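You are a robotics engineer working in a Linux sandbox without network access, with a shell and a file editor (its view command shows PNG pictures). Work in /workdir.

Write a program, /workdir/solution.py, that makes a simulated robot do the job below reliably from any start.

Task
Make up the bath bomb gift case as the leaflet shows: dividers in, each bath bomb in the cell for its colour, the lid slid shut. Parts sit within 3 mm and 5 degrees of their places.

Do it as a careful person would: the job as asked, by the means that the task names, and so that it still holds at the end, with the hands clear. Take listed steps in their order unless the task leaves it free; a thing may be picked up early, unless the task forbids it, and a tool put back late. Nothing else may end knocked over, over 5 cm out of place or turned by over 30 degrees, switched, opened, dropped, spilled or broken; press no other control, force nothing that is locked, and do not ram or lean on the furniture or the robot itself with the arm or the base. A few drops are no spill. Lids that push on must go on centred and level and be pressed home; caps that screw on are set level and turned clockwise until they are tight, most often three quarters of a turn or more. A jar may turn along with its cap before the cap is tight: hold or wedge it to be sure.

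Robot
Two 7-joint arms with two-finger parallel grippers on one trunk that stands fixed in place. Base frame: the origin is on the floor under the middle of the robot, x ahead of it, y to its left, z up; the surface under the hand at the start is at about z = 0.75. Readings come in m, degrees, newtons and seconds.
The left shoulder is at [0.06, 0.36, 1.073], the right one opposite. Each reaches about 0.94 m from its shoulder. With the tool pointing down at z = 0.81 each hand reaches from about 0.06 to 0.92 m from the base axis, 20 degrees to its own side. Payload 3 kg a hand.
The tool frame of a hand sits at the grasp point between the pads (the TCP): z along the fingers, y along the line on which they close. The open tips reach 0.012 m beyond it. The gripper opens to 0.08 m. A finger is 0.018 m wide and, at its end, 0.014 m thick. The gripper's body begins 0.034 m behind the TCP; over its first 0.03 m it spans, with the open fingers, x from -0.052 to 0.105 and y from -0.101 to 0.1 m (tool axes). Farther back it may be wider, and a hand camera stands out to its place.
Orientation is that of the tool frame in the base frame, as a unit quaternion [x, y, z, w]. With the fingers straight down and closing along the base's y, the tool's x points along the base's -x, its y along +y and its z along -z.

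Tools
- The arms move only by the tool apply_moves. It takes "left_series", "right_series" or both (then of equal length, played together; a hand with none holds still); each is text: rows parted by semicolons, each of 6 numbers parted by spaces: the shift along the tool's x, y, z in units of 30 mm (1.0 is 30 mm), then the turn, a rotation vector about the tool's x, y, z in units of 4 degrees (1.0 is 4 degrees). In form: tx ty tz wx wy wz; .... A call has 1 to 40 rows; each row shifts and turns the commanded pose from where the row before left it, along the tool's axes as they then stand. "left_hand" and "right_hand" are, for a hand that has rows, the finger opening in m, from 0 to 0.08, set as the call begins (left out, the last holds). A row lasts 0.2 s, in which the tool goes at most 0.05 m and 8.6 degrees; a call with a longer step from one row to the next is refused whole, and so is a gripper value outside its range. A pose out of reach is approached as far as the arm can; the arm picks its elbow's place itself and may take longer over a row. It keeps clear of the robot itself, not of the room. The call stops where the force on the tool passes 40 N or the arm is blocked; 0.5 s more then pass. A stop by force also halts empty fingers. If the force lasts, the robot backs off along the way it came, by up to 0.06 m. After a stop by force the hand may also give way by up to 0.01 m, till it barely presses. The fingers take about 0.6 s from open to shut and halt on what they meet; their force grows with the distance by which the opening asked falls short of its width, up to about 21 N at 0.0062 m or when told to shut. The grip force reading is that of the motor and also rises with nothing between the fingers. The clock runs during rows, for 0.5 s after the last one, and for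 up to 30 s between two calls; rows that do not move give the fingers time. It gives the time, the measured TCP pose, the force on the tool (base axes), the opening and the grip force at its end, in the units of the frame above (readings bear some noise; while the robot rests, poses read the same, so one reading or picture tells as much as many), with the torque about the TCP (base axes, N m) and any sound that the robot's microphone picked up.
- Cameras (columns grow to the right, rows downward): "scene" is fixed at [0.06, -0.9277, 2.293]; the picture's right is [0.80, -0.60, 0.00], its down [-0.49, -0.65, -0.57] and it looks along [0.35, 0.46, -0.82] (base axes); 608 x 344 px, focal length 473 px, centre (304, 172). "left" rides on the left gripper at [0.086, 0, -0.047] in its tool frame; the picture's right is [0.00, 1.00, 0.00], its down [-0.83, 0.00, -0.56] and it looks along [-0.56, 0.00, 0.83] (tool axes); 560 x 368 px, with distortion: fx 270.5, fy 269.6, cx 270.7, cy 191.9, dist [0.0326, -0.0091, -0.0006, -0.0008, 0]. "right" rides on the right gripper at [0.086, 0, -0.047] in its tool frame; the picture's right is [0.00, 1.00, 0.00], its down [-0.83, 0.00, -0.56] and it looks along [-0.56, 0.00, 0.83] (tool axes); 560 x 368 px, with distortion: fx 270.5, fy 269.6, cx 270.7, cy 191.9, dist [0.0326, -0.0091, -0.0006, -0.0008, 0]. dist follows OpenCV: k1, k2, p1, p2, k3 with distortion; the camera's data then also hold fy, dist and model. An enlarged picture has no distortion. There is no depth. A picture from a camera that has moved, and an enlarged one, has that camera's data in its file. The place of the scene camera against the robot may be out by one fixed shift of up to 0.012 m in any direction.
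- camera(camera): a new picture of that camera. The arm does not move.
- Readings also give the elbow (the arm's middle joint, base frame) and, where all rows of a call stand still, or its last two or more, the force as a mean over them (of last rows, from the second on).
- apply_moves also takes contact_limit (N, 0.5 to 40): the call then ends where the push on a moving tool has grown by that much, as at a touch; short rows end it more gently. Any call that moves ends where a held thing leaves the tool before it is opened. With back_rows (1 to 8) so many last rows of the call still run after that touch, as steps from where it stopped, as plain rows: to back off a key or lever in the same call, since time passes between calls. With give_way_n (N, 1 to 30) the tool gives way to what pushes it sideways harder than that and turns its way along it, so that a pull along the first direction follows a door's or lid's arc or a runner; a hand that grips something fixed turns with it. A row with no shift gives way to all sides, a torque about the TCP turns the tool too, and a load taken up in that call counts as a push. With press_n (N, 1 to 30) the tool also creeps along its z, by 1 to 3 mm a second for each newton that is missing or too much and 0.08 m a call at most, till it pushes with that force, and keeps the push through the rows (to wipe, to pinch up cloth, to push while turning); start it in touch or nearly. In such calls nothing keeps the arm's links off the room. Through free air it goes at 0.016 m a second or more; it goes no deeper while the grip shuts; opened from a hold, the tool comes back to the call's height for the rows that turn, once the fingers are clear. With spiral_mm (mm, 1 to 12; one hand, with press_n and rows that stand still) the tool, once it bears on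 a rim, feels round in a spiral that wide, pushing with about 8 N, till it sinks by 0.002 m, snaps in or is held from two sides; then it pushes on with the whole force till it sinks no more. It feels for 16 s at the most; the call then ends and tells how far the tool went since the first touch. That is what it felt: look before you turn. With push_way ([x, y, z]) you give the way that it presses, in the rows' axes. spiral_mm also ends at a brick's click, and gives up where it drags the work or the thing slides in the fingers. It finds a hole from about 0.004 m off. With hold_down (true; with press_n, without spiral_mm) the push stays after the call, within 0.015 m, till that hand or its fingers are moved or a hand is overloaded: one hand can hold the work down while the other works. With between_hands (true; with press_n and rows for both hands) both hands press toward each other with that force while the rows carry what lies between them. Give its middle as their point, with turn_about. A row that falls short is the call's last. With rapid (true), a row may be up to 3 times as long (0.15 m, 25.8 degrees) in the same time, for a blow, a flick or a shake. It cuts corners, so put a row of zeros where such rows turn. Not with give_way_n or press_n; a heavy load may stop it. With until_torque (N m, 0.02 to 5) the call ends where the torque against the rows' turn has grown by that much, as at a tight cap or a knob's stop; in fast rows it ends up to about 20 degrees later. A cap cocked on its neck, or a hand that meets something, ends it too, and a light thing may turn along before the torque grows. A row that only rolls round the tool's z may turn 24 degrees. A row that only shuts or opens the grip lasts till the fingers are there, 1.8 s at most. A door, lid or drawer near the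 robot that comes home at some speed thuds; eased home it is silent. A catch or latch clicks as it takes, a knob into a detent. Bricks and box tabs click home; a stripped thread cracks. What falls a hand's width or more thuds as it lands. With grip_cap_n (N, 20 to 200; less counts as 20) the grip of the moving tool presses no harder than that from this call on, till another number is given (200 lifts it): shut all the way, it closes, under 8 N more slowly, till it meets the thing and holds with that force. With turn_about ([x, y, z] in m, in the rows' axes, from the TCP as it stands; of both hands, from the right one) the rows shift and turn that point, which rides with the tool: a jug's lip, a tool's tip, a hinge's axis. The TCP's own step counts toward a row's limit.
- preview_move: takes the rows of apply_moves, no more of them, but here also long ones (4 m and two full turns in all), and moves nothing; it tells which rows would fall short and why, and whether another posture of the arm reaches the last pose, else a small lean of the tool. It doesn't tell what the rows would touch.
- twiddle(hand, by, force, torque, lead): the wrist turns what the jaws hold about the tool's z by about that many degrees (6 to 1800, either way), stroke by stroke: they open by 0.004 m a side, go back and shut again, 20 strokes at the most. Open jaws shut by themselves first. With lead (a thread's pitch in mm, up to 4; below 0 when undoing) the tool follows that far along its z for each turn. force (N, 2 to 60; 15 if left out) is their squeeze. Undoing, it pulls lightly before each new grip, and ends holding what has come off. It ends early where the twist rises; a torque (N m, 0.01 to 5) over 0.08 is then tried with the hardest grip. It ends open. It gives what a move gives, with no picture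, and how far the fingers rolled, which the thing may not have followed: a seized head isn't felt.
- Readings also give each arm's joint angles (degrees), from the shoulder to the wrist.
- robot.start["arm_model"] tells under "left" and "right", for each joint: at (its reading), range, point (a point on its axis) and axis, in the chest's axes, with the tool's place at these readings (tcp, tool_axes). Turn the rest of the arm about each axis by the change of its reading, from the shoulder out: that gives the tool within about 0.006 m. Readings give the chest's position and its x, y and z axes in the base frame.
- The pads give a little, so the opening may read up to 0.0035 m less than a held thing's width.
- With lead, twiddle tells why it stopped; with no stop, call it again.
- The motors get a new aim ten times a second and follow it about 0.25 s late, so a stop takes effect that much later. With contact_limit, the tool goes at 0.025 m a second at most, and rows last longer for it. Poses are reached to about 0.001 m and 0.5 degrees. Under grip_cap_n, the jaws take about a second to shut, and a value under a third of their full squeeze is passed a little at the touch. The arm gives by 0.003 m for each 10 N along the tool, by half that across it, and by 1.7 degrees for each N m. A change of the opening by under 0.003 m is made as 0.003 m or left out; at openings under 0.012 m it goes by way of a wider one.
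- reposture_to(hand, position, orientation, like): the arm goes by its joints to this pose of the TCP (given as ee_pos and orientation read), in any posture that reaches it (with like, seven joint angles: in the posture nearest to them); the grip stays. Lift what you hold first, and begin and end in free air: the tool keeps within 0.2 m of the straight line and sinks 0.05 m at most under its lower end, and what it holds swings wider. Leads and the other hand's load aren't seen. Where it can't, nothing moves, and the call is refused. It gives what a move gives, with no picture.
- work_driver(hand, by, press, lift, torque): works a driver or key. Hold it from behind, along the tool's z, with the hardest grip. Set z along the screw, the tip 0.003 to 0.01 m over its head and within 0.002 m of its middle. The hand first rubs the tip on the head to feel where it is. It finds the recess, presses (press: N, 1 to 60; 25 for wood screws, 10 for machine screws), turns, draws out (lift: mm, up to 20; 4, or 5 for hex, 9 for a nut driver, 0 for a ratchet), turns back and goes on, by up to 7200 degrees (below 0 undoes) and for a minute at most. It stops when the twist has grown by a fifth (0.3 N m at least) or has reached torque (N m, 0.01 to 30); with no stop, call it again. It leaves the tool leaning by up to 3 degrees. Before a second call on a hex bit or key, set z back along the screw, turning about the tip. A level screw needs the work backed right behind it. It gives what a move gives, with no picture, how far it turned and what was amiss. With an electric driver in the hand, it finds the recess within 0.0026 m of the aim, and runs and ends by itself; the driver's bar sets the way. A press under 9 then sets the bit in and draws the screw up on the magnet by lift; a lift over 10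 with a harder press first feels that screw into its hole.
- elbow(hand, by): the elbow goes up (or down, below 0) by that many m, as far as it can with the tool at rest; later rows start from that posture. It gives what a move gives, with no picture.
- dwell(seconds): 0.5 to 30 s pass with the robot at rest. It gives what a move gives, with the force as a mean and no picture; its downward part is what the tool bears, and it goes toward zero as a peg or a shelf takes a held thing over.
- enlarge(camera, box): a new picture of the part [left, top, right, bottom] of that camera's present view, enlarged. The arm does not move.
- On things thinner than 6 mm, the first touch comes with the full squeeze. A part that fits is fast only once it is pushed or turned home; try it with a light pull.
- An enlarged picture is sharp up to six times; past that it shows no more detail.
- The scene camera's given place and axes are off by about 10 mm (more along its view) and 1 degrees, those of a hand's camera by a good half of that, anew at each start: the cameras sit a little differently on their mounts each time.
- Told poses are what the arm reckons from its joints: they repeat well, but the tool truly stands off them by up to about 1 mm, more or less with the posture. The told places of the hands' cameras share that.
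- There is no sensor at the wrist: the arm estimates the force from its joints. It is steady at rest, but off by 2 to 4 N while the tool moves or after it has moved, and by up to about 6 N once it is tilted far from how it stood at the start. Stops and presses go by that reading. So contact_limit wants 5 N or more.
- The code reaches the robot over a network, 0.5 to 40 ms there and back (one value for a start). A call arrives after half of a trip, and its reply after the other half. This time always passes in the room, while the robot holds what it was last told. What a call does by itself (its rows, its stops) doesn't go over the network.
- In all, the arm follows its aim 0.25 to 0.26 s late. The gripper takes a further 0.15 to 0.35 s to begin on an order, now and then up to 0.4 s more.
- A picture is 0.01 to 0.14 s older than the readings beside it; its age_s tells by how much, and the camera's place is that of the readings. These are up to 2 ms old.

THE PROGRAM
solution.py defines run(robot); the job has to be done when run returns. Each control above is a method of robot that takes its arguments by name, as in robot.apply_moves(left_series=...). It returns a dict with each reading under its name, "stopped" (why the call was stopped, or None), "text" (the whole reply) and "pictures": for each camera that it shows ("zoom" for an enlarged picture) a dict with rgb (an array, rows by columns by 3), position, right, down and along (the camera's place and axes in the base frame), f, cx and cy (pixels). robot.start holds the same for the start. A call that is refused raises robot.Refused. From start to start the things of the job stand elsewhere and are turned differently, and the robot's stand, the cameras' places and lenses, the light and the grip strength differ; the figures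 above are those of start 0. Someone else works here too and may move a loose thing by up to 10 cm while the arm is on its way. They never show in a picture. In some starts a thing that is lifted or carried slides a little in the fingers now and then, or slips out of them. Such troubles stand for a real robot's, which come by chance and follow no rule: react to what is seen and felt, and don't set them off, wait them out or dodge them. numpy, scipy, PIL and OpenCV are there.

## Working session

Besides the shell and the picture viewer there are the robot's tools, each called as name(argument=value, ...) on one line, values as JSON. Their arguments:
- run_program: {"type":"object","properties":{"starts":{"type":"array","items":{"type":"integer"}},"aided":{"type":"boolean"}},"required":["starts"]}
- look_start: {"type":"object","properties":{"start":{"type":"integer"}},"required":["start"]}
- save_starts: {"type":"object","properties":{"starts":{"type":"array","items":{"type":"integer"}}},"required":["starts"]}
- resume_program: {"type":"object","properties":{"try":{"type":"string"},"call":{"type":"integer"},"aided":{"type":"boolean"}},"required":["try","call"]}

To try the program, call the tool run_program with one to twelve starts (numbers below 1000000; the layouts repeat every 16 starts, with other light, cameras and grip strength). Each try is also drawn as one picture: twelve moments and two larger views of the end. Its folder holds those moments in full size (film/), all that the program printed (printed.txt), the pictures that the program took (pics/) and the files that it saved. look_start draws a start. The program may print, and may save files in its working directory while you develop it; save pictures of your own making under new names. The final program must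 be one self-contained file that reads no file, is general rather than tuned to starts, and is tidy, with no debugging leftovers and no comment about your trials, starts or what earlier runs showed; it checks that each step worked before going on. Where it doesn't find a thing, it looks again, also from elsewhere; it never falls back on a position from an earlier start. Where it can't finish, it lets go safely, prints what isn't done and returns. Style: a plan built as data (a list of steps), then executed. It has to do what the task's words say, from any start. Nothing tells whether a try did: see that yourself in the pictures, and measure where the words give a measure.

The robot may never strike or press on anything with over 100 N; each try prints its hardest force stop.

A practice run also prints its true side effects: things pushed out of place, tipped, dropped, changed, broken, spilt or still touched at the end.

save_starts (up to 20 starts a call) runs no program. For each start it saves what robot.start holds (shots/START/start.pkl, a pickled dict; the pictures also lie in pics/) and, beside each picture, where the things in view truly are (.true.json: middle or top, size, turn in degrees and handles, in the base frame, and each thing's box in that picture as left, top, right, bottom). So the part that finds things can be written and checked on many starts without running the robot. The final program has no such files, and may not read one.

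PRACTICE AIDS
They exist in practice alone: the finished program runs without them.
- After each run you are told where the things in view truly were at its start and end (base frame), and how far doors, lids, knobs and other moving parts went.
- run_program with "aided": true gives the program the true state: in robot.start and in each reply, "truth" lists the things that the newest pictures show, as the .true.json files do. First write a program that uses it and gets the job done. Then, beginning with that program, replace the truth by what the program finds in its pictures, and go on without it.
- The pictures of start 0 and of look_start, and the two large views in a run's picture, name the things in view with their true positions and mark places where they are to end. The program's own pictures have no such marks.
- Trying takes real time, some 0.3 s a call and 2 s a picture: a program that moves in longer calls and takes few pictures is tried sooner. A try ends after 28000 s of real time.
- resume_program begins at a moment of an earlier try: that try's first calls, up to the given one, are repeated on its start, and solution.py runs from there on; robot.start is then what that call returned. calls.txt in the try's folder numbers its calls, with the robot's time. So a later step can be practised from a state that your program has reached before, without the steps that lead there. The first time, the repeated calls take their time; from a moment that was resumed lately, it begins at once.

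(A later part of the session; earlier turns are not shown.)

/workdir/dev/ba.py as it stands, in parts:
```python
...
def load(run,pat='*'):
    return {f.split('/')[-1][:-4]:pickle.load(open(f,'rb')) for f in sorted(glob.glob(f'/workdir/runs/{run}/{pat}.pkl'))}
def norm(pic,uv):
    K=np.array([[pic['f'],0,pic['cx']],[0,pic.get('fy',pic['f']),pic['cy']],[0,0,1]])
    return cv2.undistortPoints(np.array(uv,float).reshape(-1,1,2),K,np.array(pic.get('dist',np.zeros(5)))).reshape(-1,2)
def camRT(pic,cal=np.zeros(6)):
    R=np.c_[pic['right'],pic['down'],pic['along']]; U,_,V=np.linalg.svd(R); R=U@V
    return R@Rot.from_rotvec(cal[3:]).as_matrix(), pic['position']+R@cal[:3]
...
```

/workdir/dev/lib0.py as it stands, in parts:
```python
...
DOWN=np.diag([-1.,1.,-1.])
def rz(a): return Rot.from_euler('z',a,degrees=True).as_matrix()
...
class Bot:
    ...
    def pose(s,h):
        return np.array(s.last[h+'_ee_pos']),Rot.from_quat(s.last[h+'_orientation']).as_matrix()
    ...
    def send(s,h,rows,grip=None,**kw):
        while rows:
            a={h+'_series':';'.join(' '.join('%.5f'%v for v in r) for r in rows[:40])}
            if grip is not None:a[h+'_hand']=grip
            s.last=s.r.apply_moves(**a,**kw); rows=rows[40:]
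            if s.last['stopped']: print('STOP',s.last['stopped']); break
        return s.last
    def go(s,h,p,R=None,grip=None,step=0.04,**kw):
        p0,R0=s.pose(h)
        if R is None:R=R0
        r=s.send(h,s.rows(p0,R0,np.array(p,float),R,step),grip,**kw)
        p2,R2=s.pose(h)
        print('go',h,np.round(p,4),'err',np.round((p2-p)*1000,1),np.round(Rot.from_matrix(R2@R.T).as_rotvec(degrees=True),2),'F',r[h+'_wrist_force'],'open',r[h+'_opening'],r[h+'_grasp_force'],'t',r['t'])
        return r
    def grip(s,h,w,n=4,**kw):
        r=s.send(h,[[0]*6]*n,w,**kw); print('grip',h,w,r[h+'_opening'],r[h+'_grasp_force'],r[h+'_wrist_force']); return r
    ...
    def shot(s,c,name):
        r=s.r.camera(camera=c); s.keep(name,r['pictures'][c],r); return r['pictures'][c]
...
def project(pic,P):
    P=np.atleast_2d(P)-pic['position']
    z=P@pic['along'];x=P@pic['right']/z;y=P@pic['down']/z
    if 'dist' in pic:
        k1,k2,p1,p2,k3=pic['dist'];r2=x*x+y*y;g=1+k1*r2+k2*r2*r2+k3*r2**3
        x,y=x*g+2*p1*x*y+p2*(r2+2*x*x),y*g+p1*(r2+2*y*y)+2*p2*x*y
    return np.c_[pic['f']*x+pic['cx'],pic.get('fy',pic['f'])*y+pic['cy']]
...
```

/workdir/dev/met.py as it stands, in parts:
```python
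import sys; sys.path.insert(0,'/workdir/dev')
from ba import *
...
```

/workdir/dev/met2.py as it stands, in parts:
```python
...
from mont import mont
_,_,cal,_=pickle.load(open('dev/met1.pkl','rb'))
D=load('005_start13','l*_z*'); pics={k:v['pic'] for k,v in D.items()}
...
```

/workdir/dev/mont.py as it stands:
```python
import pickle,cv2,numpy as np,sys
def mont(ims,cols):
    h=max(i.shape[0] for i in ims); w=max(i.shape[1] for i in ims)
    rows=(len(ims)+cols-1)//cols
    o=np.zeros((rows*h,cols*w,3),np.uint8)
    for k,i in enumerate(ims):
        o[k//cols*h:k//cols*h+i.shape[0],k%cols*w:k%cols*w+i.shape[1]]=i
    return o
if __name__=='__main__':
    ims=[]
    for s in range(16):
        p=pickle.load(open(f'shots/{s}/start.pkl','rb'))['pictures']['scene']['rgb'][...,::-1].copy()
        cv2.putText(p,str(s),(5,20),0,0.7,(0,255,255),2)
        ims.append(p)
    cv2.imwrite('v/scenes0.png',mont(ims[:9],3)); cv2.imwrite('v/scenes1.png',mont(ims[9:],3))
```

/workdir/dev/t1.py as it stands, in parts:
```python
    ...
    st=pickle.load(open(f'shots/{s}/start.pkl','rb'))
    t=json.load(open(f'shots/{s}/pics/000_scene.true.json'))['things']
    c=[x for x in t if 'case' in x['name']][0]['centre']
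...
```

```bash
cd /workdir; python3 - <<'E'
import sys; sys.path.insert(0,'dev')
from lib0 import *
np.set_printoptions(suppress=True,linewidth=200)
L=pickle.load(open('runs/007_start13/log.pkl','rb'))
a=np.arctan2(0.5622,0.827)
for tag,p,R,r,pic in L:
    if tag=='up':continue
    pm=np.array(r['left_ee_pos']); s=''
    if pic:
        C=np.c_[pic['right'],pic['down'],pic['along']]; T=np.array([[0,1,0],[-np.cos(a),0,-np.sin(a)],[-np.sin(a),0,np.cos(a)]]).T
        Rm=C@T.T; s=str(Rot.from_matrix(Rm@R.T).as_rotvec(degrees=True).round(2))+' yaw %.2f cmd %.2f'%(Rot.from_matrix(Rm@DOWN.T).as_euler('zyx',degrees=True)[0],Rot.from_matrix(R@DOWN.T).as_euler('zyx',degrees=True)[0])
    print(tag,(p*1e3).round(2),((pm-p)*1e3).round(2),s,r['left_joint angles'] if tag!='down' else '')
E
```

```text
init [650. 100. 850.] [0.2 0.1 0.1] [-0.01 -0.27 -0.12] yaw -87.42 cmd -87.30 [9.9, 34.2, 14.8, 105.6, -12.7, 41.5, -55.7]
yaw [650. 100. 850.] [0.1 0.3 0.1] [-0.08 -0.29  0.07] yaw -87.23 cmd -87.30 [9.9, 34.1, 14.8, 105.7, -12.6, 41.4, -55.5]
yaw [650. 100. 850.] [0.1 0.3 0.1] [-0.08 -0.29  0.  ] yaw -87.23 cmd -87.23 [9.9, 34.1, 14.8, 105.7, -12.6, 41.4, -55.5]
yaw [650. 100. 850.] [0.1 0.3 0.1] [-0.08 -0.28 -0.07] yaw -87.23 cmd -87.16 [9.9, 34.1, 14.8, 105.7, -12.6, 41.4, -55.5]
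yaw [650. 100. 850.] [0.1 0.3 0.1] [-0.08 -0.28 -0.14] yaw -87.23 cmd -87.09 [9.9, 34.1, 14.8, 105.7, -12.6, 41.4, -55.5]
yaw [650. 100. 850.] [0.1 0.3 0.1] [-0.08 -0.28 -0.2 ] yaw -87.22 cmd -87.02 [9.9, 34.1, 14.8, 105.7, -12.6, 41.4, -55.5]
yaw [650. 100. 850.] [0.1 0.3 0.1] [-0.08 -0.28 -0.28] yaw -87.23 cmd -86.95 [9.9, 34.1, 14.8, 105.7, -12.6, 41.4, -55.5]
yaw [650. 100. 850.] [0.1 0.3 0.1] [-0.08 -0.29 -0.34] yaw -87.22 cmd -86.88 [9.9, 34.1, 14.8, 105.7, -12.6, 41.4, -55.5]
yaw [650. 100. 850.] [0.1 0.3 0.1] [-0.08 -0.29 -0.42] yaw -87.23 cmd -86.81 [9.9, 34.1, 14.8, 105.7, -12.6, 41.4, -55.5]
yaw [650. 100. 850.] [0.1 0.2 0.1] [-0.07 -0.27  0.02] yaw -86.72 cmd -86.74 [10.0, 34.1, 14.7, 105.7, -12.5, 41.4, -55.1]
yaw [650. 100. 850.] [0.1 0.3 0.1] [-0.07 -0.28 -0.06] yaw -86.73 cmd -86.67 [10.0, 34.1, 14.7, 105.7, -12.5, 41.4, -55.1]
yaw [650. 100. 850.] [0.1 0.3 0.1] [-0.06 -0.27 -0.13] yaw -86.73 cmd -86.60 [10.0, 34.1, 14.7, 105.7, -12.5, 41.4, -55.1]
yaw [650. 100. 850.] [0.1 0.3 0.1] [-0.06 -0.27 -0.2 ] yaw -86.73 cmd -86.53 [10.0, 34.1, 14.7, 105.7, -12.5, 41.4, -55.1]
yaw [650. 100. 850.] [0.1 0.3 0.1] [-0.07 -0.27 -0.27] yaw -86.73 cmd -86.46 [10.0, 34.1, 14.7, 105.7, -12.5, 41.4, -55.1]
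yaw [650. 100. 850.] [0.1 0.3 0.1] [-0.06 -0.27 -0.34] yaw -86.73 cmd -86.39 [10.0, 34.1, 14.7, 105.7, -12.5, 41.4, -55.1]
yaw [650. 100. 850.] [0.1 0.3 0.1] [-0.06 -0.27 -0.41] yaw -86.73 cmd -86.32 [10.0, 34.1, 14.7, 105.7, -12.5, 41.4, -55.1]
yaw [650. 100. 850.] [0.1 0.2 0.1] [-0.06 -0.28  0.02] yaw -86.23 cmd -86.25 [10.1, 34.1, 14.6, 105.7, -12.5, 41.4, -54.6]
yaw [650. 100. 850.] [0.1 0.3 0.1] [-0.06 -0.28 -0.05] yaw -86.23 cmd -86.18 [10.1, 34.1, 14.6, 105.7, -12.5, 41.4, -54.6]
yaw [650. 100. 850.] [0.1 0.3 0.1] [-0.05 -0.28 -0.12] yaw -86.23 cmd -86.11 [10.1, 34.1, 14.6, 105.7, -12.5, 41.4, -54.6]
yaw [650. 100. 850.] [0.1 0.3 0.1] [-0.05 -0.28 -0.19] yaw -86.23 cmd -86.04 [10.1, 34.1, 14.6, 105.7, -12.5, 41.4, -54.6]
yaw [650. 100. 850.] [0.1 0.3 0.1] [-0.06 -0.28 -0.26] yaw -86.23 cmd -85.97 [10.1, 34.1, 14.6, 105.7, -12.5, 41.4, -54.6]
yaw [650. 100. 850.] [0.1 0.3 0.1] [-0.06 -0.28 -0.33] yaw -86.23 cmd -85.90 [10.1, 34.1, 14.6, 105.7, -12.5, 41.4, -54.6]
yaw [650. 100. 850.] [0.1 0.3 0.1] [-0.06 -0.28 -0.4 ] yaw -86.23 cmd -85.83 [10.1, 34.1, 14.6, 105.7, -12.5, 41.4, -54.6]
yaw [650. 100. 850.] [0.1 0.3 0. ] [-0.07 -0.29  0.05] yaw -85.71 cmd -85.76 [10.2, 34.1, 14.5, 105.8, -12.4, 41.3, -54.2]
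yaw [650. 100. 850.] [0.1 0.3 0.1] [-0.06 -0.3  -0.04] yaw -85.73 cmd -85.69 [10.2, 34.1, 14.5, 105.7, -12.4, 41.4, -54.2]
yaw [650. 100. 850.] [0.1 0.3 0. ] [-0.06 -0.29 -0.1 ] yaw -85.72 cmd -85.62 [10.2, 34.1, 14.5, 105.7, -12.4, 41.4, -54.2]
x [650. 100. 850.] [0.1 0.3 0. ]  [9.9, 34.1, 14.8, 105.7, -12.6, 41.4, -55.5]
x [650.13 100.   850.  ] [-0.03  0.3   0.  ]  [9.9, 34.1, 14.8, 105.7, -12.6, 41.4, -55.5]
x [650.26 100.   850.  ] [-0.16  0.3   0.  ]  [9.9, 34.1, 14.8, 105.7, -12.6, 41.4, -55.5]
x [650.39 100.   850.  ] [ 0.71 -0.2  -0.1 ]  [10.0, 34.3, 14.8, 105.5, -12.6, 41.5, -55.5]
x [650.52 100.   850.  ] [ 0.48 -0.2  -0.1 ]  [10.0, 34.3, 14.8, 105.5, -12.6, 41.5, -55.5]
x [650.65 100.   850.  ] [ 0.45 -0.2  -0.1 ]  [10.0, 34.3, 14.8, 105.5, -12.6, 41.5, -55.5]
x [650.78 100.   850.  ] [ 0.22 -0.2  -0.1 ]  [10.0, 34.3, 14.8, 105.5, -12.6, 41.5, -55.5]
x [650.91 100.   850.  ] [ 0.19 -0.2  -0.1 ]  [10.0, 34.3, 14.8, 105.5, -12.6, 41.5, -55.5]
x [651.04 100.   850.  ] [ 0.06 -0.2  -0.1 ]  [10.0, 34.3, 14.8, 105.5, -12.6, 41.5, -55.5]
x [651.17 100.   850.  ] [-0.17 -0.2  -0.1 ]  [10.0, 34.3, 14.8, 105.5, -12.6, 41.5, -55.5]
x [651.3 100.  850. ] [-0.3 -0.2 -0.1]  [10.0, 34.3, 14.8, 105.5, -12.6, 41.5, -55.5]
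x [651.43 100.   850.  ] [-0.43 -0.2  -0.1 ]  [10.0, 34.3, 14.8, 105.5, -12.6, 41.5, -55.5]
x [651.56 100.   850.  ] [-0.56 -0.2  -0.1 ]  [10.0, 34.3, 14.8, 105.5, -12.6, 41.5, -55.5]
x [651.69 100.   850.  ] [-0.69 -0.2  -0.1 ]  [10.0, 34.3, 14.8, 105.5, -12.6, 41.5, -55.5]
x [651.82 100.   850.  ] [-0.72 -0.2  -0.1 ]  [10.0, 34.3, 14.8, 105.5, -12.6, 41.5, -55.5]
x [651.95 100.   850.  ] [-0.35 -0.1   0.  ]  [10.0, 34.4, 14.8, 105.3, -12.6, 41.6, -55.5]
x [652.08 100.   850.  ] [-0.48 -0.3   0.1 ]  [10.0, 34.4, 14.8, 105.3, -12.6, 41.6, -55.5]
x [652.21 100.   850.  ] [-0.61 -0.3   0.1 ]  [10.0, 34.4, 14.8, 105.3, -12.6, 41.6, -55.5]
x [652.34 100.   850.  ] [-0.74 -0.3   0.1 ]  [10.0, 34.4, 14.8, 105.3, -12.6, 41.6, -55.5]
x [652.47 100.   850.  ] [-0.87 -0.3   0.1 ]  [10.0, 34.4, 14.8, 105.3, -12.6, 41.6, -55.5]
x [652.6 100.  850. ] [-1.  -0.3  0.1]  [10.0, 34.4, 14.8, 105.3, -12.6, 41.6, -55.5]
x [652.73 100.   850.  ] [-1.13 -0.3   0.1 ]  [10.0, 34.4, 14.8, 105.3, -12.6, 41.6, -55.5]
x [652.86 100.   850.  ] [-0.36  0.5   0.1 ]  [9.9, 34.4, 14.8, 105.2, -12.6, 41.6, -55.7]
x [652.99 100.   850.  ] [-0.59  0.5   0.1 ]  [9.9, 34.4, 14.8, 105.2, -12.6, 41.6, -55.6]
x [653.12 100.   850.  ] [-0.72  0.5   0.1 ]  [9.9, 34.4, 14.8, 105.2, -12.6, 41.6, -55.6]
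down [650.82  98.62 847.25] [-0.32 -0.02  0.05] [-0.09 -0.28  0.08] yaw -88.19 cmd -88.27 
down [651.88 102.48 850.64] [-0.48 -0.48  0.46] [-0.04 -0.26 -0.19] yaw -87.03 cmd -86.84 
down [650.26 102.61 851.9 ] [-1.06 -0.21  0.1 ] [-0.01 -0.19 -0.12] yaw -88.41 cmd -88.29 
down [652.14  97.2  851.38] [-0.44 -0.    0.72] [ 0.03 -0.14  0.04] yaw -87.91 cmd -87.95 
down [652.18 100.25 848.8 ] [-0.68  0.05  0.5 ] [ 0.05 -0.08  0.04] yaw -87.41 cmd -87.45 
down [647.17  97.75 851.02] [-0.57 -0.25  0.58] [0.08 0.02 0.08] yaw -86.92 cmd -87.01 
down [650.69  99.3  852.98] [-1.09 -0.2   0.22] [ 0.11  0.04 -0.09] yaw -86.43 cmd -86.34 
down [651.11 100.9  851.13] [-0.61 -0.5   0.27] [0.13 0.1  0.1 ] yaw -87.42 cmd -87.52 
down [647.81 101.33 850.15] [-0.61 -0.33 -0.05] [ 0.1   0.03 -0.25] yaw -87.93 cmd -87.68 
down [649.92 102.34 852.6 ] [-1.22 -0.04 -0.1 ] [ 0.1   0.02 -0.38] yaw -87.96 cmd -87.58 
down [650.43  98.93 850.57] [-0.73  0.17  0.33] [ 0.11  0.04 -0.3 ] yaw -87.93 cmd -87.62 
down [649.35 102.34 848.36] [-0.75  0.06  0.04] [ 0.13  0.11 -0.01] yaw -87.06 cmd -87.05 
down [647.5  102.   851.72] [-0.2   0.3   0.28] [-0.17 -0.22 -0.13] yaw -87.95 cmd -87.82 
down [652.26  97.35 849.02] [-0.66 -0.45  0.28] [-0.15 -0.23  0.09] yaw -87.91 cmd -88.00 
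down [649.7  101.78 848.38] [-0.3  -0.18  0.22] [-0.1  -0.16 -0.26] yaw -88.45 cmd -88.20 
down [649.43  98.19 847.54] [-0.73 -0.09  0.16] [-0.12 -0.14 -0.29] yaw -87.43 cmd -87.14 
down [648.79 101.03 848.2 ] [-0.49  0.27  0.2 ] [-0.08 -0.08 -0.2 ] yaw -86.62 cmd -86.42 
down [649.19  97.63 850.77] [-0.59 -0.03  0.73] [-0.07 -0.08 -0.19] yaw -86.64 cmd -86.45 
down [649.64 102.73 850.  ] [-0.94 -0.23  0.7 ] [-0.05 -0.08 -0.03] yaw -87.48 cmd -87.45 
down [650.72 102.97 852.69] [-0.22  0.13  0.31] [-0.04 -0.06 -0.1 ] yaw -87.48 cmd -87.38 
down [651.55  99.98 850.18] [-0.55  0.52 -0.28] [-0.02 -0.03 -0.24] yaw -86.97 cmd -86.73 
down [649.49 101.41 851.27] [-0.19  0.09  0.53] [-0.04 -0.06 -0.05] yaw -86.49 cmd -86.44 
down [647.69 101.37 852.56] [-0.49 -0.17  0.14] [-0.03 -0.06 -0.11] yaw -86.47 cmd -86.36 
down [647.09 102.18 852.89] [-0.39 -0.08  0.81] [-0.03 -0.07 -0.1 ] yaw -86.49 cmd -86.39 
down [647.89 102.84 852.34] [-0.89  0.26  0.36] [-0.04 -0.04  0.16] yaw -86.50 cmd -86.66 
down [649.88  98.39 851.81] [-0.88  0.01  0.69] [-0.02 -0.04 -0.04] yaw -86.49 cmd -86.45 
down [648.6  100.23 849.66] [-0.4   0.07 -0.06] [-0.03 -0.04 -0.05] yaw -86.48 cmd -86.44 
down [647.24 101.39 850.69] [-0.64 -0.19  0.51] [-0.03 -0.06  0.06] yaw -88.18 cmd -88.24 
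down [651.32  97.1  851.55] [-1.42  0.1  -0.25] [ 0.02  0.05 -0.02] yaw -87.30 cmd -87.27 
down [652.57  97.4  852.05] [-0.37 -0.5   0.35] [0.02 0.11 0.01] yaw -88.15 cmd -88.17 
```

```bash
cd /workdir; python3 - <<'E'
import sys; sys.path.insert(0,'dev')
from lib0 import *
np.set_printoptions(suppress=True,linewidth=200)
L=pickle.load(open('runs/007_start13/log.pkl','rb'))
prev=None
for tag,p,R,r,pic in L[50:80]:
    pm=np.array(r['left_ee_pos'])
    if prev is not None: print(tag,((p-prev[0])*1e3).round(2),((pm-prev[1])*1e3).round(2),'err',((pm-p)*1e3).round(2),r['left_wrist_force'])
    prev=(p,pm)
E
```

```text
up [-2.3  -1.38  9.25] [-1.9 -1.9  9.4] err [-0.32 -0.02  0.25] [0.8, -0.6, -1.0]
down [  0.   0. -12.] [  0.    0.  -12.2] err [-0.32 -0.02  0.05] [-0.8, 0.8, 0.4]
up [ 1.06  3.86 15.39] [ 0.6  3.6 15.9] err [-0.78 -0.28  0.56] [-0.3, -0.9, 0.5]
down [  0.   0. -12.] [  0.3  -0.2 -12.1] err [-0.48 -0.48  0.46] [1.5, 0.8, 0.7]
up [-1.62  0.13 13.26] [-2.2  0.4 13. ] err [-1.06 -0.21  0.2 ] [-0.6, 1.0, -2.3]
down [  0.   0. -12.] [  0.    0.  -12.1] err [-1.06 -0.21  0.1 ] [-1.4, 0.4, 1.8]
up [ 1.88 -5.41 11.48] [ 2.3 -5.3 11.9] err [-0.64 -0.1   0.52] [-1.5, -0.7, -2.6]
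down [  0.   0. -12.] [  0.2   0.1 -11.8] err [-0.44 -0.    0.72] [0.2, 0.3, 0.6]
up [0.03 3.05 9.42] [-0.5  2.8  8.5] err [-0.98 -0.25 -0.2 ] [1.4, 0.5, -2.2]
down [  0.   0. -12.] [  0.3   0.3 -11.3] err [-0.68  0.05  0.5 ] [0.4, 0.9, -0.3]
up [-5.01 -2.5  14.23] [-5.1 -2.6 13.3] err [-0.77 -0.05 -0.42] [0.9, 1.2, -1.5]
down [  0.   0. -12.] [  0.2  -0.2 -11. ] err [-0.57 -0.25  0.58] [1.4, -1.4, 1.6]
up [ 3.52  1.56 13.96] [ 3.6  1.4 13.4] err [-0.49 -0.4   0.02] [0.2, 0.7, -1.3]
down [  0.   0. -12.] [ -0.6   0.2 -11.8] err [-1.09 -0.2   0.22] [-0.4, 0.5, -0.3]
up [ 0.42  1.6  10.15] [0.8 1.3 9.5] err [-0.71 -0.5  -0.43] [1.2, 0.5, -2.1]
down [  0.   0. -12.] [  0.1   0.  -11.3] err [-0.61 -0.5   0.27] [-0.3, 1.0, -0.4]
up [-3.3   0.43 11.02] [-3.3  0.3 10.7] err [-0.61 -0.63 -0.05] [-0.2, 0.7, -1.2]
down [  0.   0. -12.] [  0.    0.3 -12. ] err [-0.61 -0.33 -0.05] [1.2, 1.2, 0.3]
up [ 2.1   1.01 14.45] [ 2.2  0.8 14.5] err [-0.52 -0.54 -0.  ] [-0.7, 0.5, -1.5]
down [  0.   0. -12.] [ -0.7   0.5 -12.1] err [-1.22 -0.04 -0.1 ] [1.0, -0.1, -0.1]
up [ 0.51 -3.41  9.96] [ 0.8 -3.   9.8] err [-0.93  0.37 -0.27] [1.5, 0.1, -1.2]
down [  0.   0. -12.] [  0.2  -0.2 -11.4] err [-0.73  0.17  0.33] [-0.8, -0.9, -0.5]
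up [-1.08  3.41  9.8 ] [-0.9  3.1  9.2] err [-0.55 -0.14 -0.26] [-0.4, -1.1, 0.0]
down [  0.   0. -12.] [ -0.2   0.2 -11.7] err [-0.75  0.06  0.04] [-1.1, -0.5, 0.3]
up [-1.85 -0.35 15.36] [-1.9  0.  15.1] err [-0.8   0.4  -0.22] [0.3, -0.3, -0.2]
down [  0.   0. -12.] [  0.6  -0.1 -11.5] err [-0.2   0.3   0.28] [0.2, 1.0, 0.4]
up [ 4.75 -4.64  9.29] [ 4.2 -5.4  9. ] err [-0.76 -0.45 -0.02] [-1.1, 1.2, -1.7]
down [  0.   0. -12.] [  0.1   0.  -11.7] err [-0.66 -0.45  0.28] [-0.3, 0.5, -0.4]
up [-2.56  4.43 11.37] [-2.6  4.7 10.7] err [-0.7  -0.18 -0.38] [0.5, -0.1, -0.8]
```

```bash
cd /workdir; cat > dev/t2.py <<'E'
import sys; sys.path.insert(0,'/workdir/dev')
from met import *
_,_,cal,_=pickle.load(open('dev/met1.pkl','rb'))
D=load('006_start13','leaf*_z0'); pics={k:v['pic'] for k,v in D.items()}
def onz(pic,u,z,cal=cal,flip=True):
    u=np.array([559,368])-np.array(u) if flip else np.array(u)
    R,c=camRT(pic,cal);d=R@[(u[0]+.5-pic['cx'])/pic['f'],(u[1]+.5-pic['cy'])/pic['f'],1];return (c+d*(z-c[2])/d[2]).round(3)
p=pics['leaf_z0']
for u,z in [((275,343),.752),((625,348),.752),((277,95),1.016),((628,97),1.016)]: print(onz(p,np.array(u)/1.5,z))
import json
from mont import mont
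# top-down views of every layout from the scene camera
ims=[]
for s in range(16):
    st=pickle.load(open(f'shots/{s}/start.pkl','rb')); p=st['pictures']['scene']
    X,Y=np.meshgrid(np.linspace(1.15,0.35,320),np.linspace(0.65,-0.65,520),indexing='ij')
    uv=project(p,np.c_[X.ravel(),Y.ravel(),np.full(X.size,0.755)]).reshape(*X.shape,2).astype(np.float32)
    i=cv2.remap(p['rgb'][...,::-1].copy(),uv[...,0]-.5,uv[...,1]-.5,cv2.INTER_CUBIC)
    for t in json.load(open(f'shots/{s}/pics/000_scene.true.json'))['things']:
        if 'div' in t['name'] or 'case' in t['name']:
            cv2.circle(i,(int((0.65-t['centre'][1])*400),int((1.15-t['centre'][0])*400)),2,(255,255,0),-1)
    cv2.putText(i,str(s),(5,20),0,0.7,(0,255,255),2); ims.append(i)
cv2.imwrite('v/a.png',mont(ims,4))
E
python3 dev/t2.py
```

```text
[0.773 0.422 0.752]
[ 0.767 -0.003  0.752]
[0.903 0.412 1.016]
[0.902 0.003 1.016]
```

View /workdir/v/a.png

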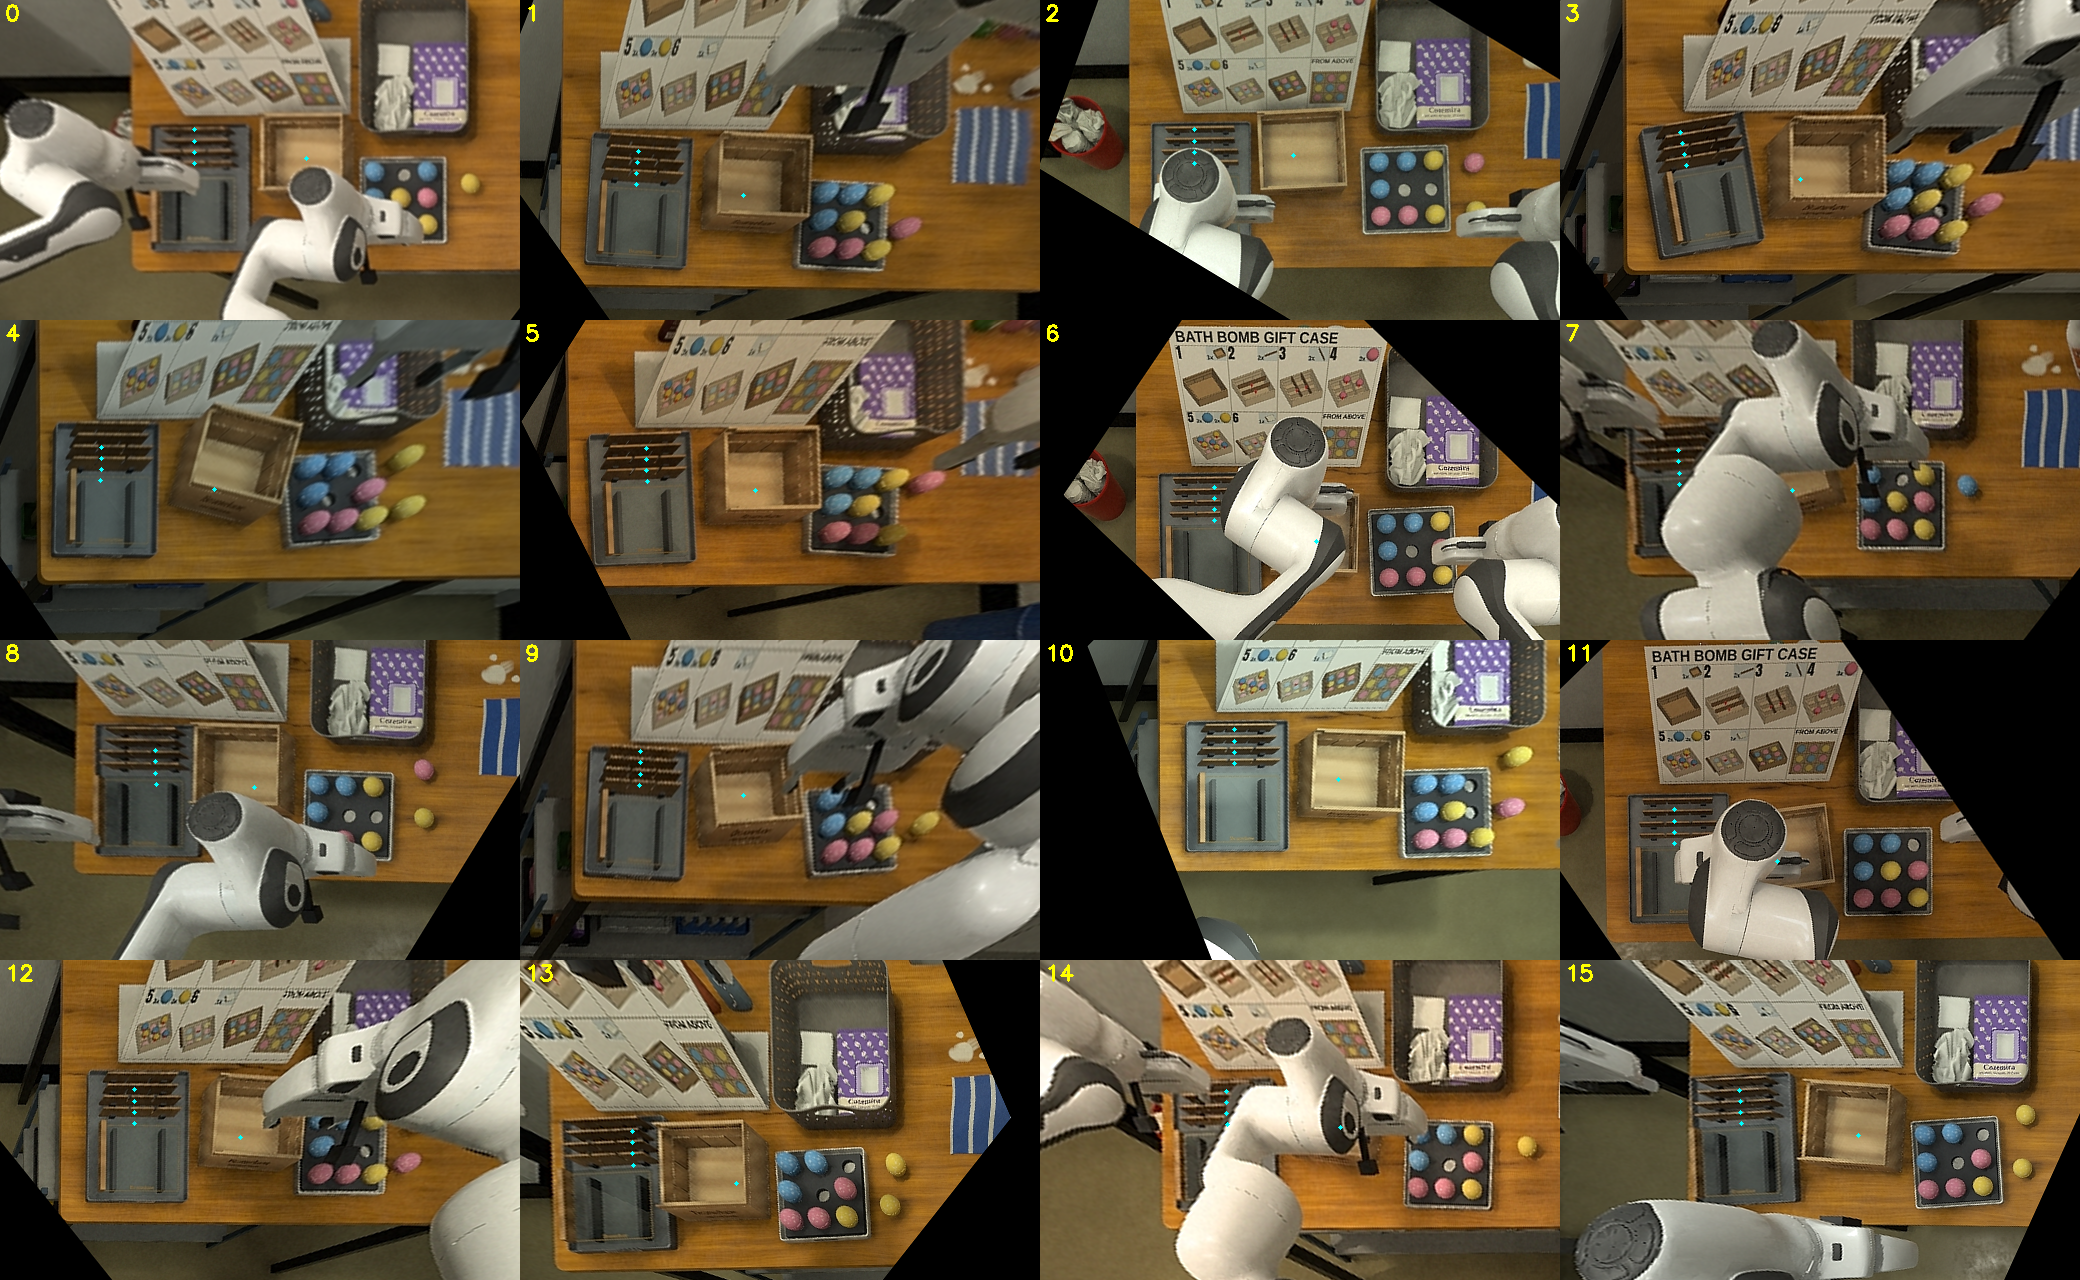

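```bash
cd /workdir; cat > dev/ex4.py <<'E'
def run(robot):
    b=Bot(robot)
    p,R=b.pose('left'); R=DOWN.copy()
    st=dict(p=p,R=R); log=[]
    def to(p1,R1,tag,rest=0,step=0.04,**kw):
        rows=b.rows(st['p'],st['R'],p1,R1,step)+[[0]*6]*rest
        r=b.send('left',rows,**kw); st.update(p=p1,R=R1)
        log.append((tag,p1,R1,{k:v for k,v in r.items() if k!='pictures'}))
    P=np.array([0.65,0.1,0.85]);R0=rz(-50)@DOWN
    to(P,R0,'init',3)
    for k in range(30): to(P+[0.0002*k,0,0],R0,'x')
    to(P,R0,'init',3)
    for k in range(20): to(P+[0,0,-0.001*k],R0,'z1')
    to(P,R0,'init',3)
    for k in range(12): to(P+[0,0,-0.003*k],R0,'z3')
    to(P,R0,'init',3)
    for k in range(12): to(P+[0,0,-0.003*k],R0,'z3c',contact_limit=8)
    to(P,R0,'init',3)
    for k in range(16): to(P+[0,0,-0.003*(k%2)],R0,'ud')
    to(P,R0,'init',3)
    for k in range(20): to(P+[0.0002*(k//2),0,-0.004*(k%2)],R0,'udx')
    to(P,R0,'init',3)
    for k in range(20): to(P+[0.0002*k,0,0],R0,'xgw',give_way_n=10)
    pickle.dump(log,open('log.pkl','wb'))
E
cat dev/lib0.py dev/ex4.py > solution.py
```

```text
(no output)
```

run_program(starts=[13], aided=true)

```text
start 13: the program ran to its end; ended at 106 s after 137 calls; force stops 0; side effects: none; picture: runs/008_start13/film.png
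truly, at the start (base frame, m): wooden gift case middle [0.59, 0.109, 0.781], turned -89.0 degrees; long divider middle [0.665, 0.368, 0.77], turned -89.0 degrees; short divider middle [0.721, 0.369, 0.77], turned -89.0 degrees; long divider middle [0.637, 0.367, 0.77], turned -89.0 degrees; short divider middle [0.693, 0.368, 0.77], turned -89.0 degrees; pink bath bomb middle [0.478, -0.07, 0.78], turned -88.0 degrees; pink bath bomb middle [0.48, -0.136, 0.78], turned -88.0 degrees; yellow bath bomb middle [0.482, -0.202, 0.78], turned -88.0 degrees; blue bath bomb middle [0.544, -0.068, 0.78], turned -88.0 degrees; yellow bath bomb middle [0.511, -0.302, 0.772], turned -73.0 degrees; pink bath bomb middle [0.548, -0.2, 0.78], turned -88.0 degrees; blue bath bomb middle [0.61, -0.066, 0.78], turned -88.0 degrees; blue bath bomb middle [0.612, -0.132, 0.78], turned -88.0 degrees; yellow bath bomb middle [0.608, -0.318, 0.772], turned -43.0 degrees; sliding lid middle [0.521, 0.367, 0.782], turned -89.0 degrees; grey kit tray middle [0.581, 0.366, 0.761], turned -89.0 degrees
truly, at the end (base frame, m): wooden gift case middle [0.59, 0.109, 0.781], turned -89.0 degrees; long divider middle [0.665, 0.368, 0.77], turned -89.0 degrees; short divider middle [0.721, 0.369, 0.77], turned -89.0 degrees; long divider middle [0.637, 0.367, 0.77], turned -89.0 degrees; short divider middle [0.693, 0.368, 0.77], turned -89.0 degrees; pink bath bomb middle [0.478, -0.07, 0.78], turned -88.0 degrees; pink bath bomb middle [0.48, -0.136, 0.78], turned -88.0 degrees; yellow bath bomb middle [0.482, -0.202, 0.78], turned -88.0 degrees; blue bath bomb middle [0.544, -0.068, 0.78], turned -88.0 degrees; yellow bath bomb middle [0.511, -0.302, 0.772], turned -73.0 degrees; pink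 bath bomb middle [0.548, -0.2, 0.78], turned -88.0 degrees; blue bath bomb middle [0.61, -0.066, 0.78], turned -88.0 degrees; blue bath bomb middle [0.612, -0.132, 0.78], turned -88.0 degrees; yellow bath bomb middle [0.608, -0.318, 0.772], turned -43.0 degrees; sliding lid middle [0.521, 0.367, 0.782], turned -89.0 degrees; leaflet middle [0.862, 0.211, 0.883], turned -91.0 degrees
STOP stopped in row 1 (left hand): the force on the tool changed by as much as was asked; the commanded pose now lies on the row's line, as far along as the tool got
STOP stopped in row 1 (left hand): the force on the tool changed by as much as was asked; the commanded pose now lies on the row's line, as far along as the tool got
```

```bash
cd /workdir; python3 - <<'E'
import sys,glob; sys.path.insert(0,'dev')
from lib0 import *
np.set_printoptions(suppress=True,linewidth=200)
L=pickle.load(open(sorted(glob.glob('runs/*/log.pkl'))[-1],'rb'))
import itertools
for tag,g in itertools.groupby(L,key=lambda e:e[0]):
    g=list(g); pm=np.array([e[3]['left_ee_pos'] for e in g]); p=np.array([e[1] for e in g])
    print(tag)
    d=(pm-[0.65,0.1,0.85])*1e3 if tag[0]=='x' else (pm-p)*1e3
    for i in range(3): print('  ',' '.join('%4.1f'%v for v in d[:,i]))
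    if tag!='init':print(' y',' '.join('%4.1f'%(Rot.from_matrix(Rot.from_quat(e[3]['left_orientation']).as_matrix()@e[2].T).as_rotvec(degrees=True)[2]) for e in g))
E
```

```text
init
    0.2
    0.2
   -0.3
x
    0.2  0.2  0.2  0.2  1.6  1.5  1.5  1.5  1.5  1.5  2.4  2.9  2.9  2.9  2.9  2.9  3.7  3.6  4.0  4.2  4.2  4.2  5.0  5.0  5.3  5.2  5.3  5.2  6.4  6.5
    0.2  0.2  0.2  0.2  0.4  0.4  0.4  0.4  0.4  0.4  1.3  0.6  0.7  0.7  0.7  0.7  1.4  1.3  0.9  1.0  1.0  1.0  1.4  1.0  1.8  1.7  1.7  1.7  1.3  1.3
   -0.4 -0.3 -0.3 -0.3 -0.5 -0.3 -0.3 -0.3 -0.3 -0.3 -0.4 -0.3 -0.3 -0.3 -0.3 -0.3 -0.5 -0.5 -0.5 -0.3 -0.3 -0.3 -0.4 -0.1 -0.1 -0.2 -0.1 -0.2 -0.3 -0.3
 y -0.2 -0.2 -0.2 -0.2 -0.2 -0.2 -0.2 -0.2 -0.2 -0.2 -0.2 -0.2 -0.2 -0.2 -0.2 -0.2 -0.2 -0.2 -0.2 -0.2 -0.2 -0.2 -0.2 -0.2 -0.2 -0.2 -0.2 -0.2 -0.2 -0.2
init
    0.7
    1.6
   -0.4
z1
    0.7  0.7  0.6  0.8  0.6  0.5  0.7  0.6  0.7  0.8  0.6  0.7  0.5  0.5  0.9  0.6  0.7  0.8  0.5  0.5
    1.6  1.5  1.6  1.5  1.5  1.7  1.7  1.5  1.5  1.6  1.5  1.5  1.4  1.3  1.2  1.3  1.3  1.5  1.6  1.4
   -0.5 -0.5 -0.5 -0.5 -0.5 -0.5 -1.0 -0.7  0.3  0.1 -0.3 -0.3 -0.2 -0.1 -0.2 -0.4  0.0 -0.5 -0.5 -0.4
 y -0.2 -0.2 -0.2 -0.2 -0.2 -0.2 -0.2 -0.2 -0.2 -0.2 -0.2 -0.2 -0.2 -0.2 -0.2 -0.2 -0.2 -0.2 -0.2 -0.2
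init
    0.6
    1.6
   -0.1
z3
    0.6  0.6  0.5  0.6  0.6  0.6  0.5  0.4  0.4  0.8  1.2  1.6
    1.6  1.4  1.4  1.5  1.4  1.5  1.4  1.3  1.3  1.2  0.9  1.1
   -0.2 -0.2 -0.3  0.2 -0.6 -0.6 -0.1  0.0  0.3  2.5  5.1  7.8
 y -0.2 -0.2 -0.2 -0.2 -0.2 -0.2 -0.2 -0.2 -0.2 -0.1  0.1  0.1
init
    0.9
    1.9
    0.2
z3c
    0.9  0.6  0.7  0.9  0.7  0.8  1.0  0.8  1.1  1.4  1.4  1.2
    1.9  1.8  2.1  2.0  1.7  1.6  1.6  1.5  1.4  1.5  1.5  1.8
    0.1  0.2  0.0 -0.3 -0.1 -0.9 -0.4 -0.3 -0.3  2.6  5.4  8.3
 y -0.2 -0.2 -0.2 -0.2 -0.2 -0.2 -0.2 -0.2 -0.2 -0.2 -0.1 -0.1
init
    0.9
    1.9
    8.2
ud
    0.9  0.8  0.8  1.0  1.0  0.8  0.9  0.8  1.0  0.8  0.7  0.9  0.6  0.9  0.8  0.8
    2.0  1.8  2.2  1.7  1.9  1.5  1.9  1.6  1.6  1.7  1.7  1.6  1.9  1.8  1.8  1.6
    8.1  8.1  7.6  8.1  8.1  8.4  7.8  7.8  8.3  8.4  7.9  8.7  7.8  7.7  7.7  8.1
 y -0.1 -0.1 -0.1 -0.1 -0.1 -0.1 -0.1 -0.1 -0.1 -0.1 -0.1 -0.1 -0.1 -0.1 -0.1 -0.1
init
    0.6
    1.7
    8.0
udx
    0.6  0.9  0.4  0.6  0.2  0.9  0.7  0.7  0.4  0.6  0.3  0.5  0.7  0.8  0.6  1.3  0.9  1.2  0.8  0.6
    1.7  1.7  1.9  1.9  1.8  1.6  1.5  1.5  1.5  1.6  1.8  1.7  2.5  2.5  2.5  2.0  2.2  2.0  2.4  2.1
    8.0  8.0  8.2  8.3  7.9  7.7  8.1  8.3  7.4  8.6  7.8  7.8  7.8  8.5  7.4  8.1  7.8  7.7  7.9  8.2
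 y -0.1 -0.1 -0.1 -0.1 -0.1 -0.1 -0.1 -0.1 -0.1 -0.1 -0.1 -0.1 -0.1 -0.1 -0.1 -0.1 -0.1 -0.1 -0.1 -0.1
init
    0.7
    1.9
    7.8
xgw
    0.8  0.7  0.8  1.5  1.4  1.5  2.0  2.0  2.0  2.0  3.6  3.5  3.5  3.5  3.5  3.5  4.4  5.0  4.9  4.9
    2.0  2.0  2.0  2.7  2.6  2.6  2.3  2.5  2.5  2.5  2.6  2.5  2.6  2.6  2.5  2.5  3.5  2.9  2.9  2.9
    7.8  7.8  7.8  7.8  7.7  7.8  7.9  8.0  8.0  8.0  7.8  7.8  7.8  7.8  7.8  7.8  8.0  7.9  7.9  7.9
 y -0.1 -0.1 -0.1 -0.1 -0.1 -0.1 -0.1 -0.1 -0.1 -0.1 -0.1 -0.1 -0.1 -0.1 -0.1 -0.1 -0.1 -0.1 -0.1 -0.1
```

```bash
cd /workdir; cat > dev/ex5.py <<'E'
def run(robot):
    b=Bot(robot)
    def truth(name):
        return [t for t in b.r.camera(camera='scene')['truth'] if name in t['name']]
    T=robot.start['truth']
    c=[t for t in T if 'case' in t['name']][0]; a=c['yaw']+90; C=np.array(c['centre']);C[2]=0.75
    b.go('right',[0.45,-0.4,1.05])
    g=C+rz(a)@[-0.05,0.099,0.047]
    b.go('left',g+[0,0,0.08],rz(a)@DOWN,0.03); b.go('left',g); b.grip('left',0,5)
    b.shot('left','pinch')
    b.go('left',g+[-0.06,-0.02,0],step=0.008); b.go('left',g+[-0.125,-0.04,0],step=0.008); b.grip('left',0.03); b.go('left',g+[-0.125,-0.04,0.1])
    d=min([t for t in T if 'long' in t['name']],key=lambda t:t['centre'][0]); a=d['yaw']+90
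    g=np.array(d['centre'])+rz(a)@[0,0.02,0.016]
    b.go('left',g+[0,0,0.08],rz(a-90)@DOWN,0.016); b.shot('left','above');b.go('left',g); b.shot('left','around');b.grip('left',0,5); b.shot('left','held')
    b.go('left',g+[-0.04,0,0],step=0.008); b.go('left',g+[-0.08,0,0],step=0.008);b.shot('left','dragged')
    b.grip('left',0.014); b.go('left',g+[-0.08,0,0.1]); b.go('left',[0.45,0.45,1.05],DOWN)
    T=b.r.camera(camera='scene')['truth']; print([(t['name'],t['centre'],t['yaw'],t['tilt']) for t in T if 'bomb' not in t['name']])
    c=[t for t in T if 'case' in t['name']][0]; a=c['yaw']+90; C=np.array(c['centre']);C[2]=0.75
    B=sorted([t for t in T if 'bomb' in t['name']],key=lambda t:t['centre'][0])
    for t,(x,y,h,off) in zip(B,[(-0.04,0.0,0.016,0.007),(0.04,0.0,0.03,0.007),(0.04,-0.055,0.042,0.009),(-0.04,-0.055,0.042,0.004)]):
        g=np.array(t['centre'])+[0,0,off]
        b.go('right',g+[0,0,0.08],rz(45)@DOWN,0.06); b.go('right',g); b.grip('right',0,6); b.go('right',g+[0,0,0.08]); b.shot('right','bomb%d'%(h*1000))
        g=C+rz(a)@[x,y,0.0275+h+off]
        b.go('right',[g[0],g[1],0.87],rz(a)@DOWN); b.go('right',g); r=b.grip('right',0.052); print(r['text'][-200:]); b.go('right',g+[0,0,0.08])
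        T=b.r.camera(camera='right')['truth']; q=min(T,key=lambda t:np.linalg.norm(np.array(t['centre'])-g) if 'bomb' in t['name'] else 9); print('  wanted',g,q)
    b.go('right',[0.45,-0.4,1.05])
E
cat dev/lib0.py dev/ex5.py > solution.py
```

```text
(no output)
```

run_program(starts=[9], aided=true)

```text
start 9: the program ran to its end; ended at 83 s after 63 calls; force stops 0; side effects: none; picture: runs/009_start9/film.png
truly, at the start (base frame, m): wooden gift case middle [0.761, 0.091, 0.781], turned -84.0 degrees; long divider middle [0.815, 0.35, 0.77], turned -92.0 degrees; short divider middle [0.871, 0.348, 0.77], turned -92.0 degrees; long divider middle [0.787, 0.351, 0.77], turned -92.0 degrees; short divider middle [0.843, 0.349, 0.77], turned -92.0 degrees; pink bath bomb middle [0.625, -0.13, 0.78], turned -85.0 degrees; pink bath bomb middle [0.631, -0.195, 0.78], turned -85.0 degrees; yellow bath bomb middle [0.637, -0.261, 0.78], turned -85.0 degrees; blue bath bomb middle [0.691, -0.124, 0.78], turned -85.0 degrees; yellow bath bomb middle [0.697, -0.189, 0.78], turned -85.0 degrees; pink bath bomb middle [0.703, -0.255, 0.78], turned -85.0 degrees; blue bath bomb middle [0.757, -0.118, 0.78], turned -85.0 degrees; blue bath bomb middle [0.763, -0.184, 0.78], turned -85.0 degrees; yellow bath bomb middle [0.708, -0.367, 0.772], turned 83.0 degrees; sliding lid middle [0.671, 0.358, 0.782], turned -92.0 degrees; white kit tray middle [0.697, -0.189, 0.759], turned -85.0 degrees
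truly, at the end (base frame, m): wooden gift case middle [0.637, 0.052, 0.781], turned -83.0 degrees; long divider middle [0.736, 0.351, 0.77], turned -92.0 degrees; short divider middle [0.792, 0.349, 0.77], turned -92.0 degrees; long divider middle [0.707, 0.352, 0.77], turned -92.0 degrees; short divider middle [0.764, 0.35, 0.77], turned -92.0 degrees; pink bath bomb middle [0.597, 0.047, 0.777], turned -123.0 degrees; pink bath bomb middle [0.678, 0.057, 0.777], turned -123.0 degrees; yellow bath bomb middle [0.684, 0.003, 0.777], turned -122.0 degrees; blue bath bomb middle [0.605, -0.007, 0.777], turned -123.0 degrees; yellow bath bomb middle [0.697, -0.189, 0.78], turned -85.0 degrees; pink bath bomb middle [0.703, -0.255, 0.78], turned -85.0 degrees; blue bath bomb middle [0.757, -0.117, 0.78], turned -85.0 degrees; blue bath bomb middle [0.762, -0.183, 0.78], turned -85.0 degrees; yellow bath bomb middle [0.708, -0.367, 0.772], turned 83.0 degrees; sliding lid middle [0.592, 0.358, 0.782], turned -92.0 degrees; grey kit tray middle [0.652, 0.354, 0.761], turned -92.0 degrees
5], 'yaw': -123.0, 'tilt': 1, 'foot_top_z': [0.755, 0.8]}
go right [ 0.637 -0.261  0.869] err [ 0.   0.6 -0.2] [-0.27 -0.24 -0.08] F [-0.4, 0.0, 0.8] open 0.0598 0.1 t 57.6
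go right [ 0.637 -0.261  0.789] err [-0.9 -0.9  0.5] [ 0.36  0.03 -0.15] F [-0.4, 1.2, -0.3] open 0.0598 0.1 t 59.3
grip right 0 0.0437 24.5 [0.1, 1.7, 0.5]
go right [ 0.637 -0.261  0.869] err [-0.4  0.5 -1.1] [0.11 0.04 0.11] F [-1.1, 0.8, 0.6] open 0.0437 23.8 t 62.5
go right [0.6834 0.0023 0.87  ] err [ 0.5 -0.1  0.1] [-0.11 -0.12  0.22] F [-0.6, 0.5, -1.0] open 0.0437 23.3 t 64.4
go right [0.6834 0.0023 0.8285] err [-0.5 -0.2  0.2] [0.11 0.01 0.  ] F [-0.4, 0.6, 0.6] open 0.0437 24.7 t 65.3
grip right 0.052 0.0517 0.1 [-0.1, 0.6, 0.7]
t_elbow: [0.3121, -0.219, 1.2262]
right joints allow a turn about the tool's z of: [110.0, -260.0]
chest position: [0.0001, 0.0, 1.0729]
chest axes: [[1.0, 0.0, 0.0], [0.0, 1.0, 0.0], [0.0, 0.0, 1.0]]
go right [0.6834 0.0023 0.9085] err [ 0.1  0.1 -0.5] [0. 0. 0.] F [0.0, 0.3, -0.5] open 0.0517 0.1 t 68.2
  wanted [0.68340466 0.00228474 0.8285    ] {'name': 'yellow bath bomb', 'centre': [0.684, 0.003, 0.777], 'size': [0.045, 0.045, 0.045], 'yaw': -122.0, 'tilt': 0, 'foot_top_z': [0.755, 0.8]}
go right [ 0.691 -0.124  0.864] err [-0.3  0.3  0.8] [ 0.15 -0.06  0.03] F [-0.4, 0.9, 0.2] open 0.0596 0.1 t 70.0
go right [ 0.691 -0.124  0.784] err [ 0.2 -0.3  0. ] [-0.04  0.11 -0.11] F [0.3, 0.2, 1.5] open 0.0596 0.1 t 71.1
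grip right 0 0.0439 24.2 [0.1, 0.3, 0.7]
go right [ 0.691 -0.124  0.864] err [ 0.1 -0.7  0.5] [0. 0. 0.] F [-0.2, 0.3, 0.7] open 0.0439 23.8 t 74.5
go right [ 0.604  -0.0075  0.87  ] err [ 0.4  1.  -0.5] [ 0.02 -0.34  0.11] F [-0.7, -0.3, 0.1] open 0.0439 24.2 t 76.3
go right [ 0.604  -0.0075  0.8235] err [-0.4 -0.   0.1] [-0.    0.    0.11] F [-0.5, 0.2, 1.2] open 0.0439 23.6 t 77.2
grip right 0.052 0.0519 0.1 [-0.4, -0.7, 0.9]
ht_elbow: [0.2751, -0.224, 1.278]
right joints allow a turn about the tool's z of: [120.0, -270.0]
chest position: [0.0001, 0.0, 1.0729]
chest axes: [[1.0, 0.0, 0.0], [0.0, 1.0, 0.0], [0.0, 0.0, 1.0]]
go right [ 0.604  -0.0075  0.9035] err [ 0.7 -0.3  0.7] [0.11 0.01 0.11] F [-0.1, 0.6, 0.0] open 0.0519 0.0 t 80.1
  wanted [ 0.60400097 -0.00746481  0.8235    ] {'name': 'blue bath bomb', 'centre': [0.605, -0.007, 0.777], 'size': [0.045, 0.045, 0.045], 'yaw': -123.0, 'tilt': 0, 'foot_top_z': [0.755, 0.8]}
go right [ 0.45 -0.4   1.05] err [ 0.7  0.8 -0.2] [ 0.01 -0.11  0.  ] F [-0.8, 1.0, -0.1] open 0.0519 0.1 t 83.0
```

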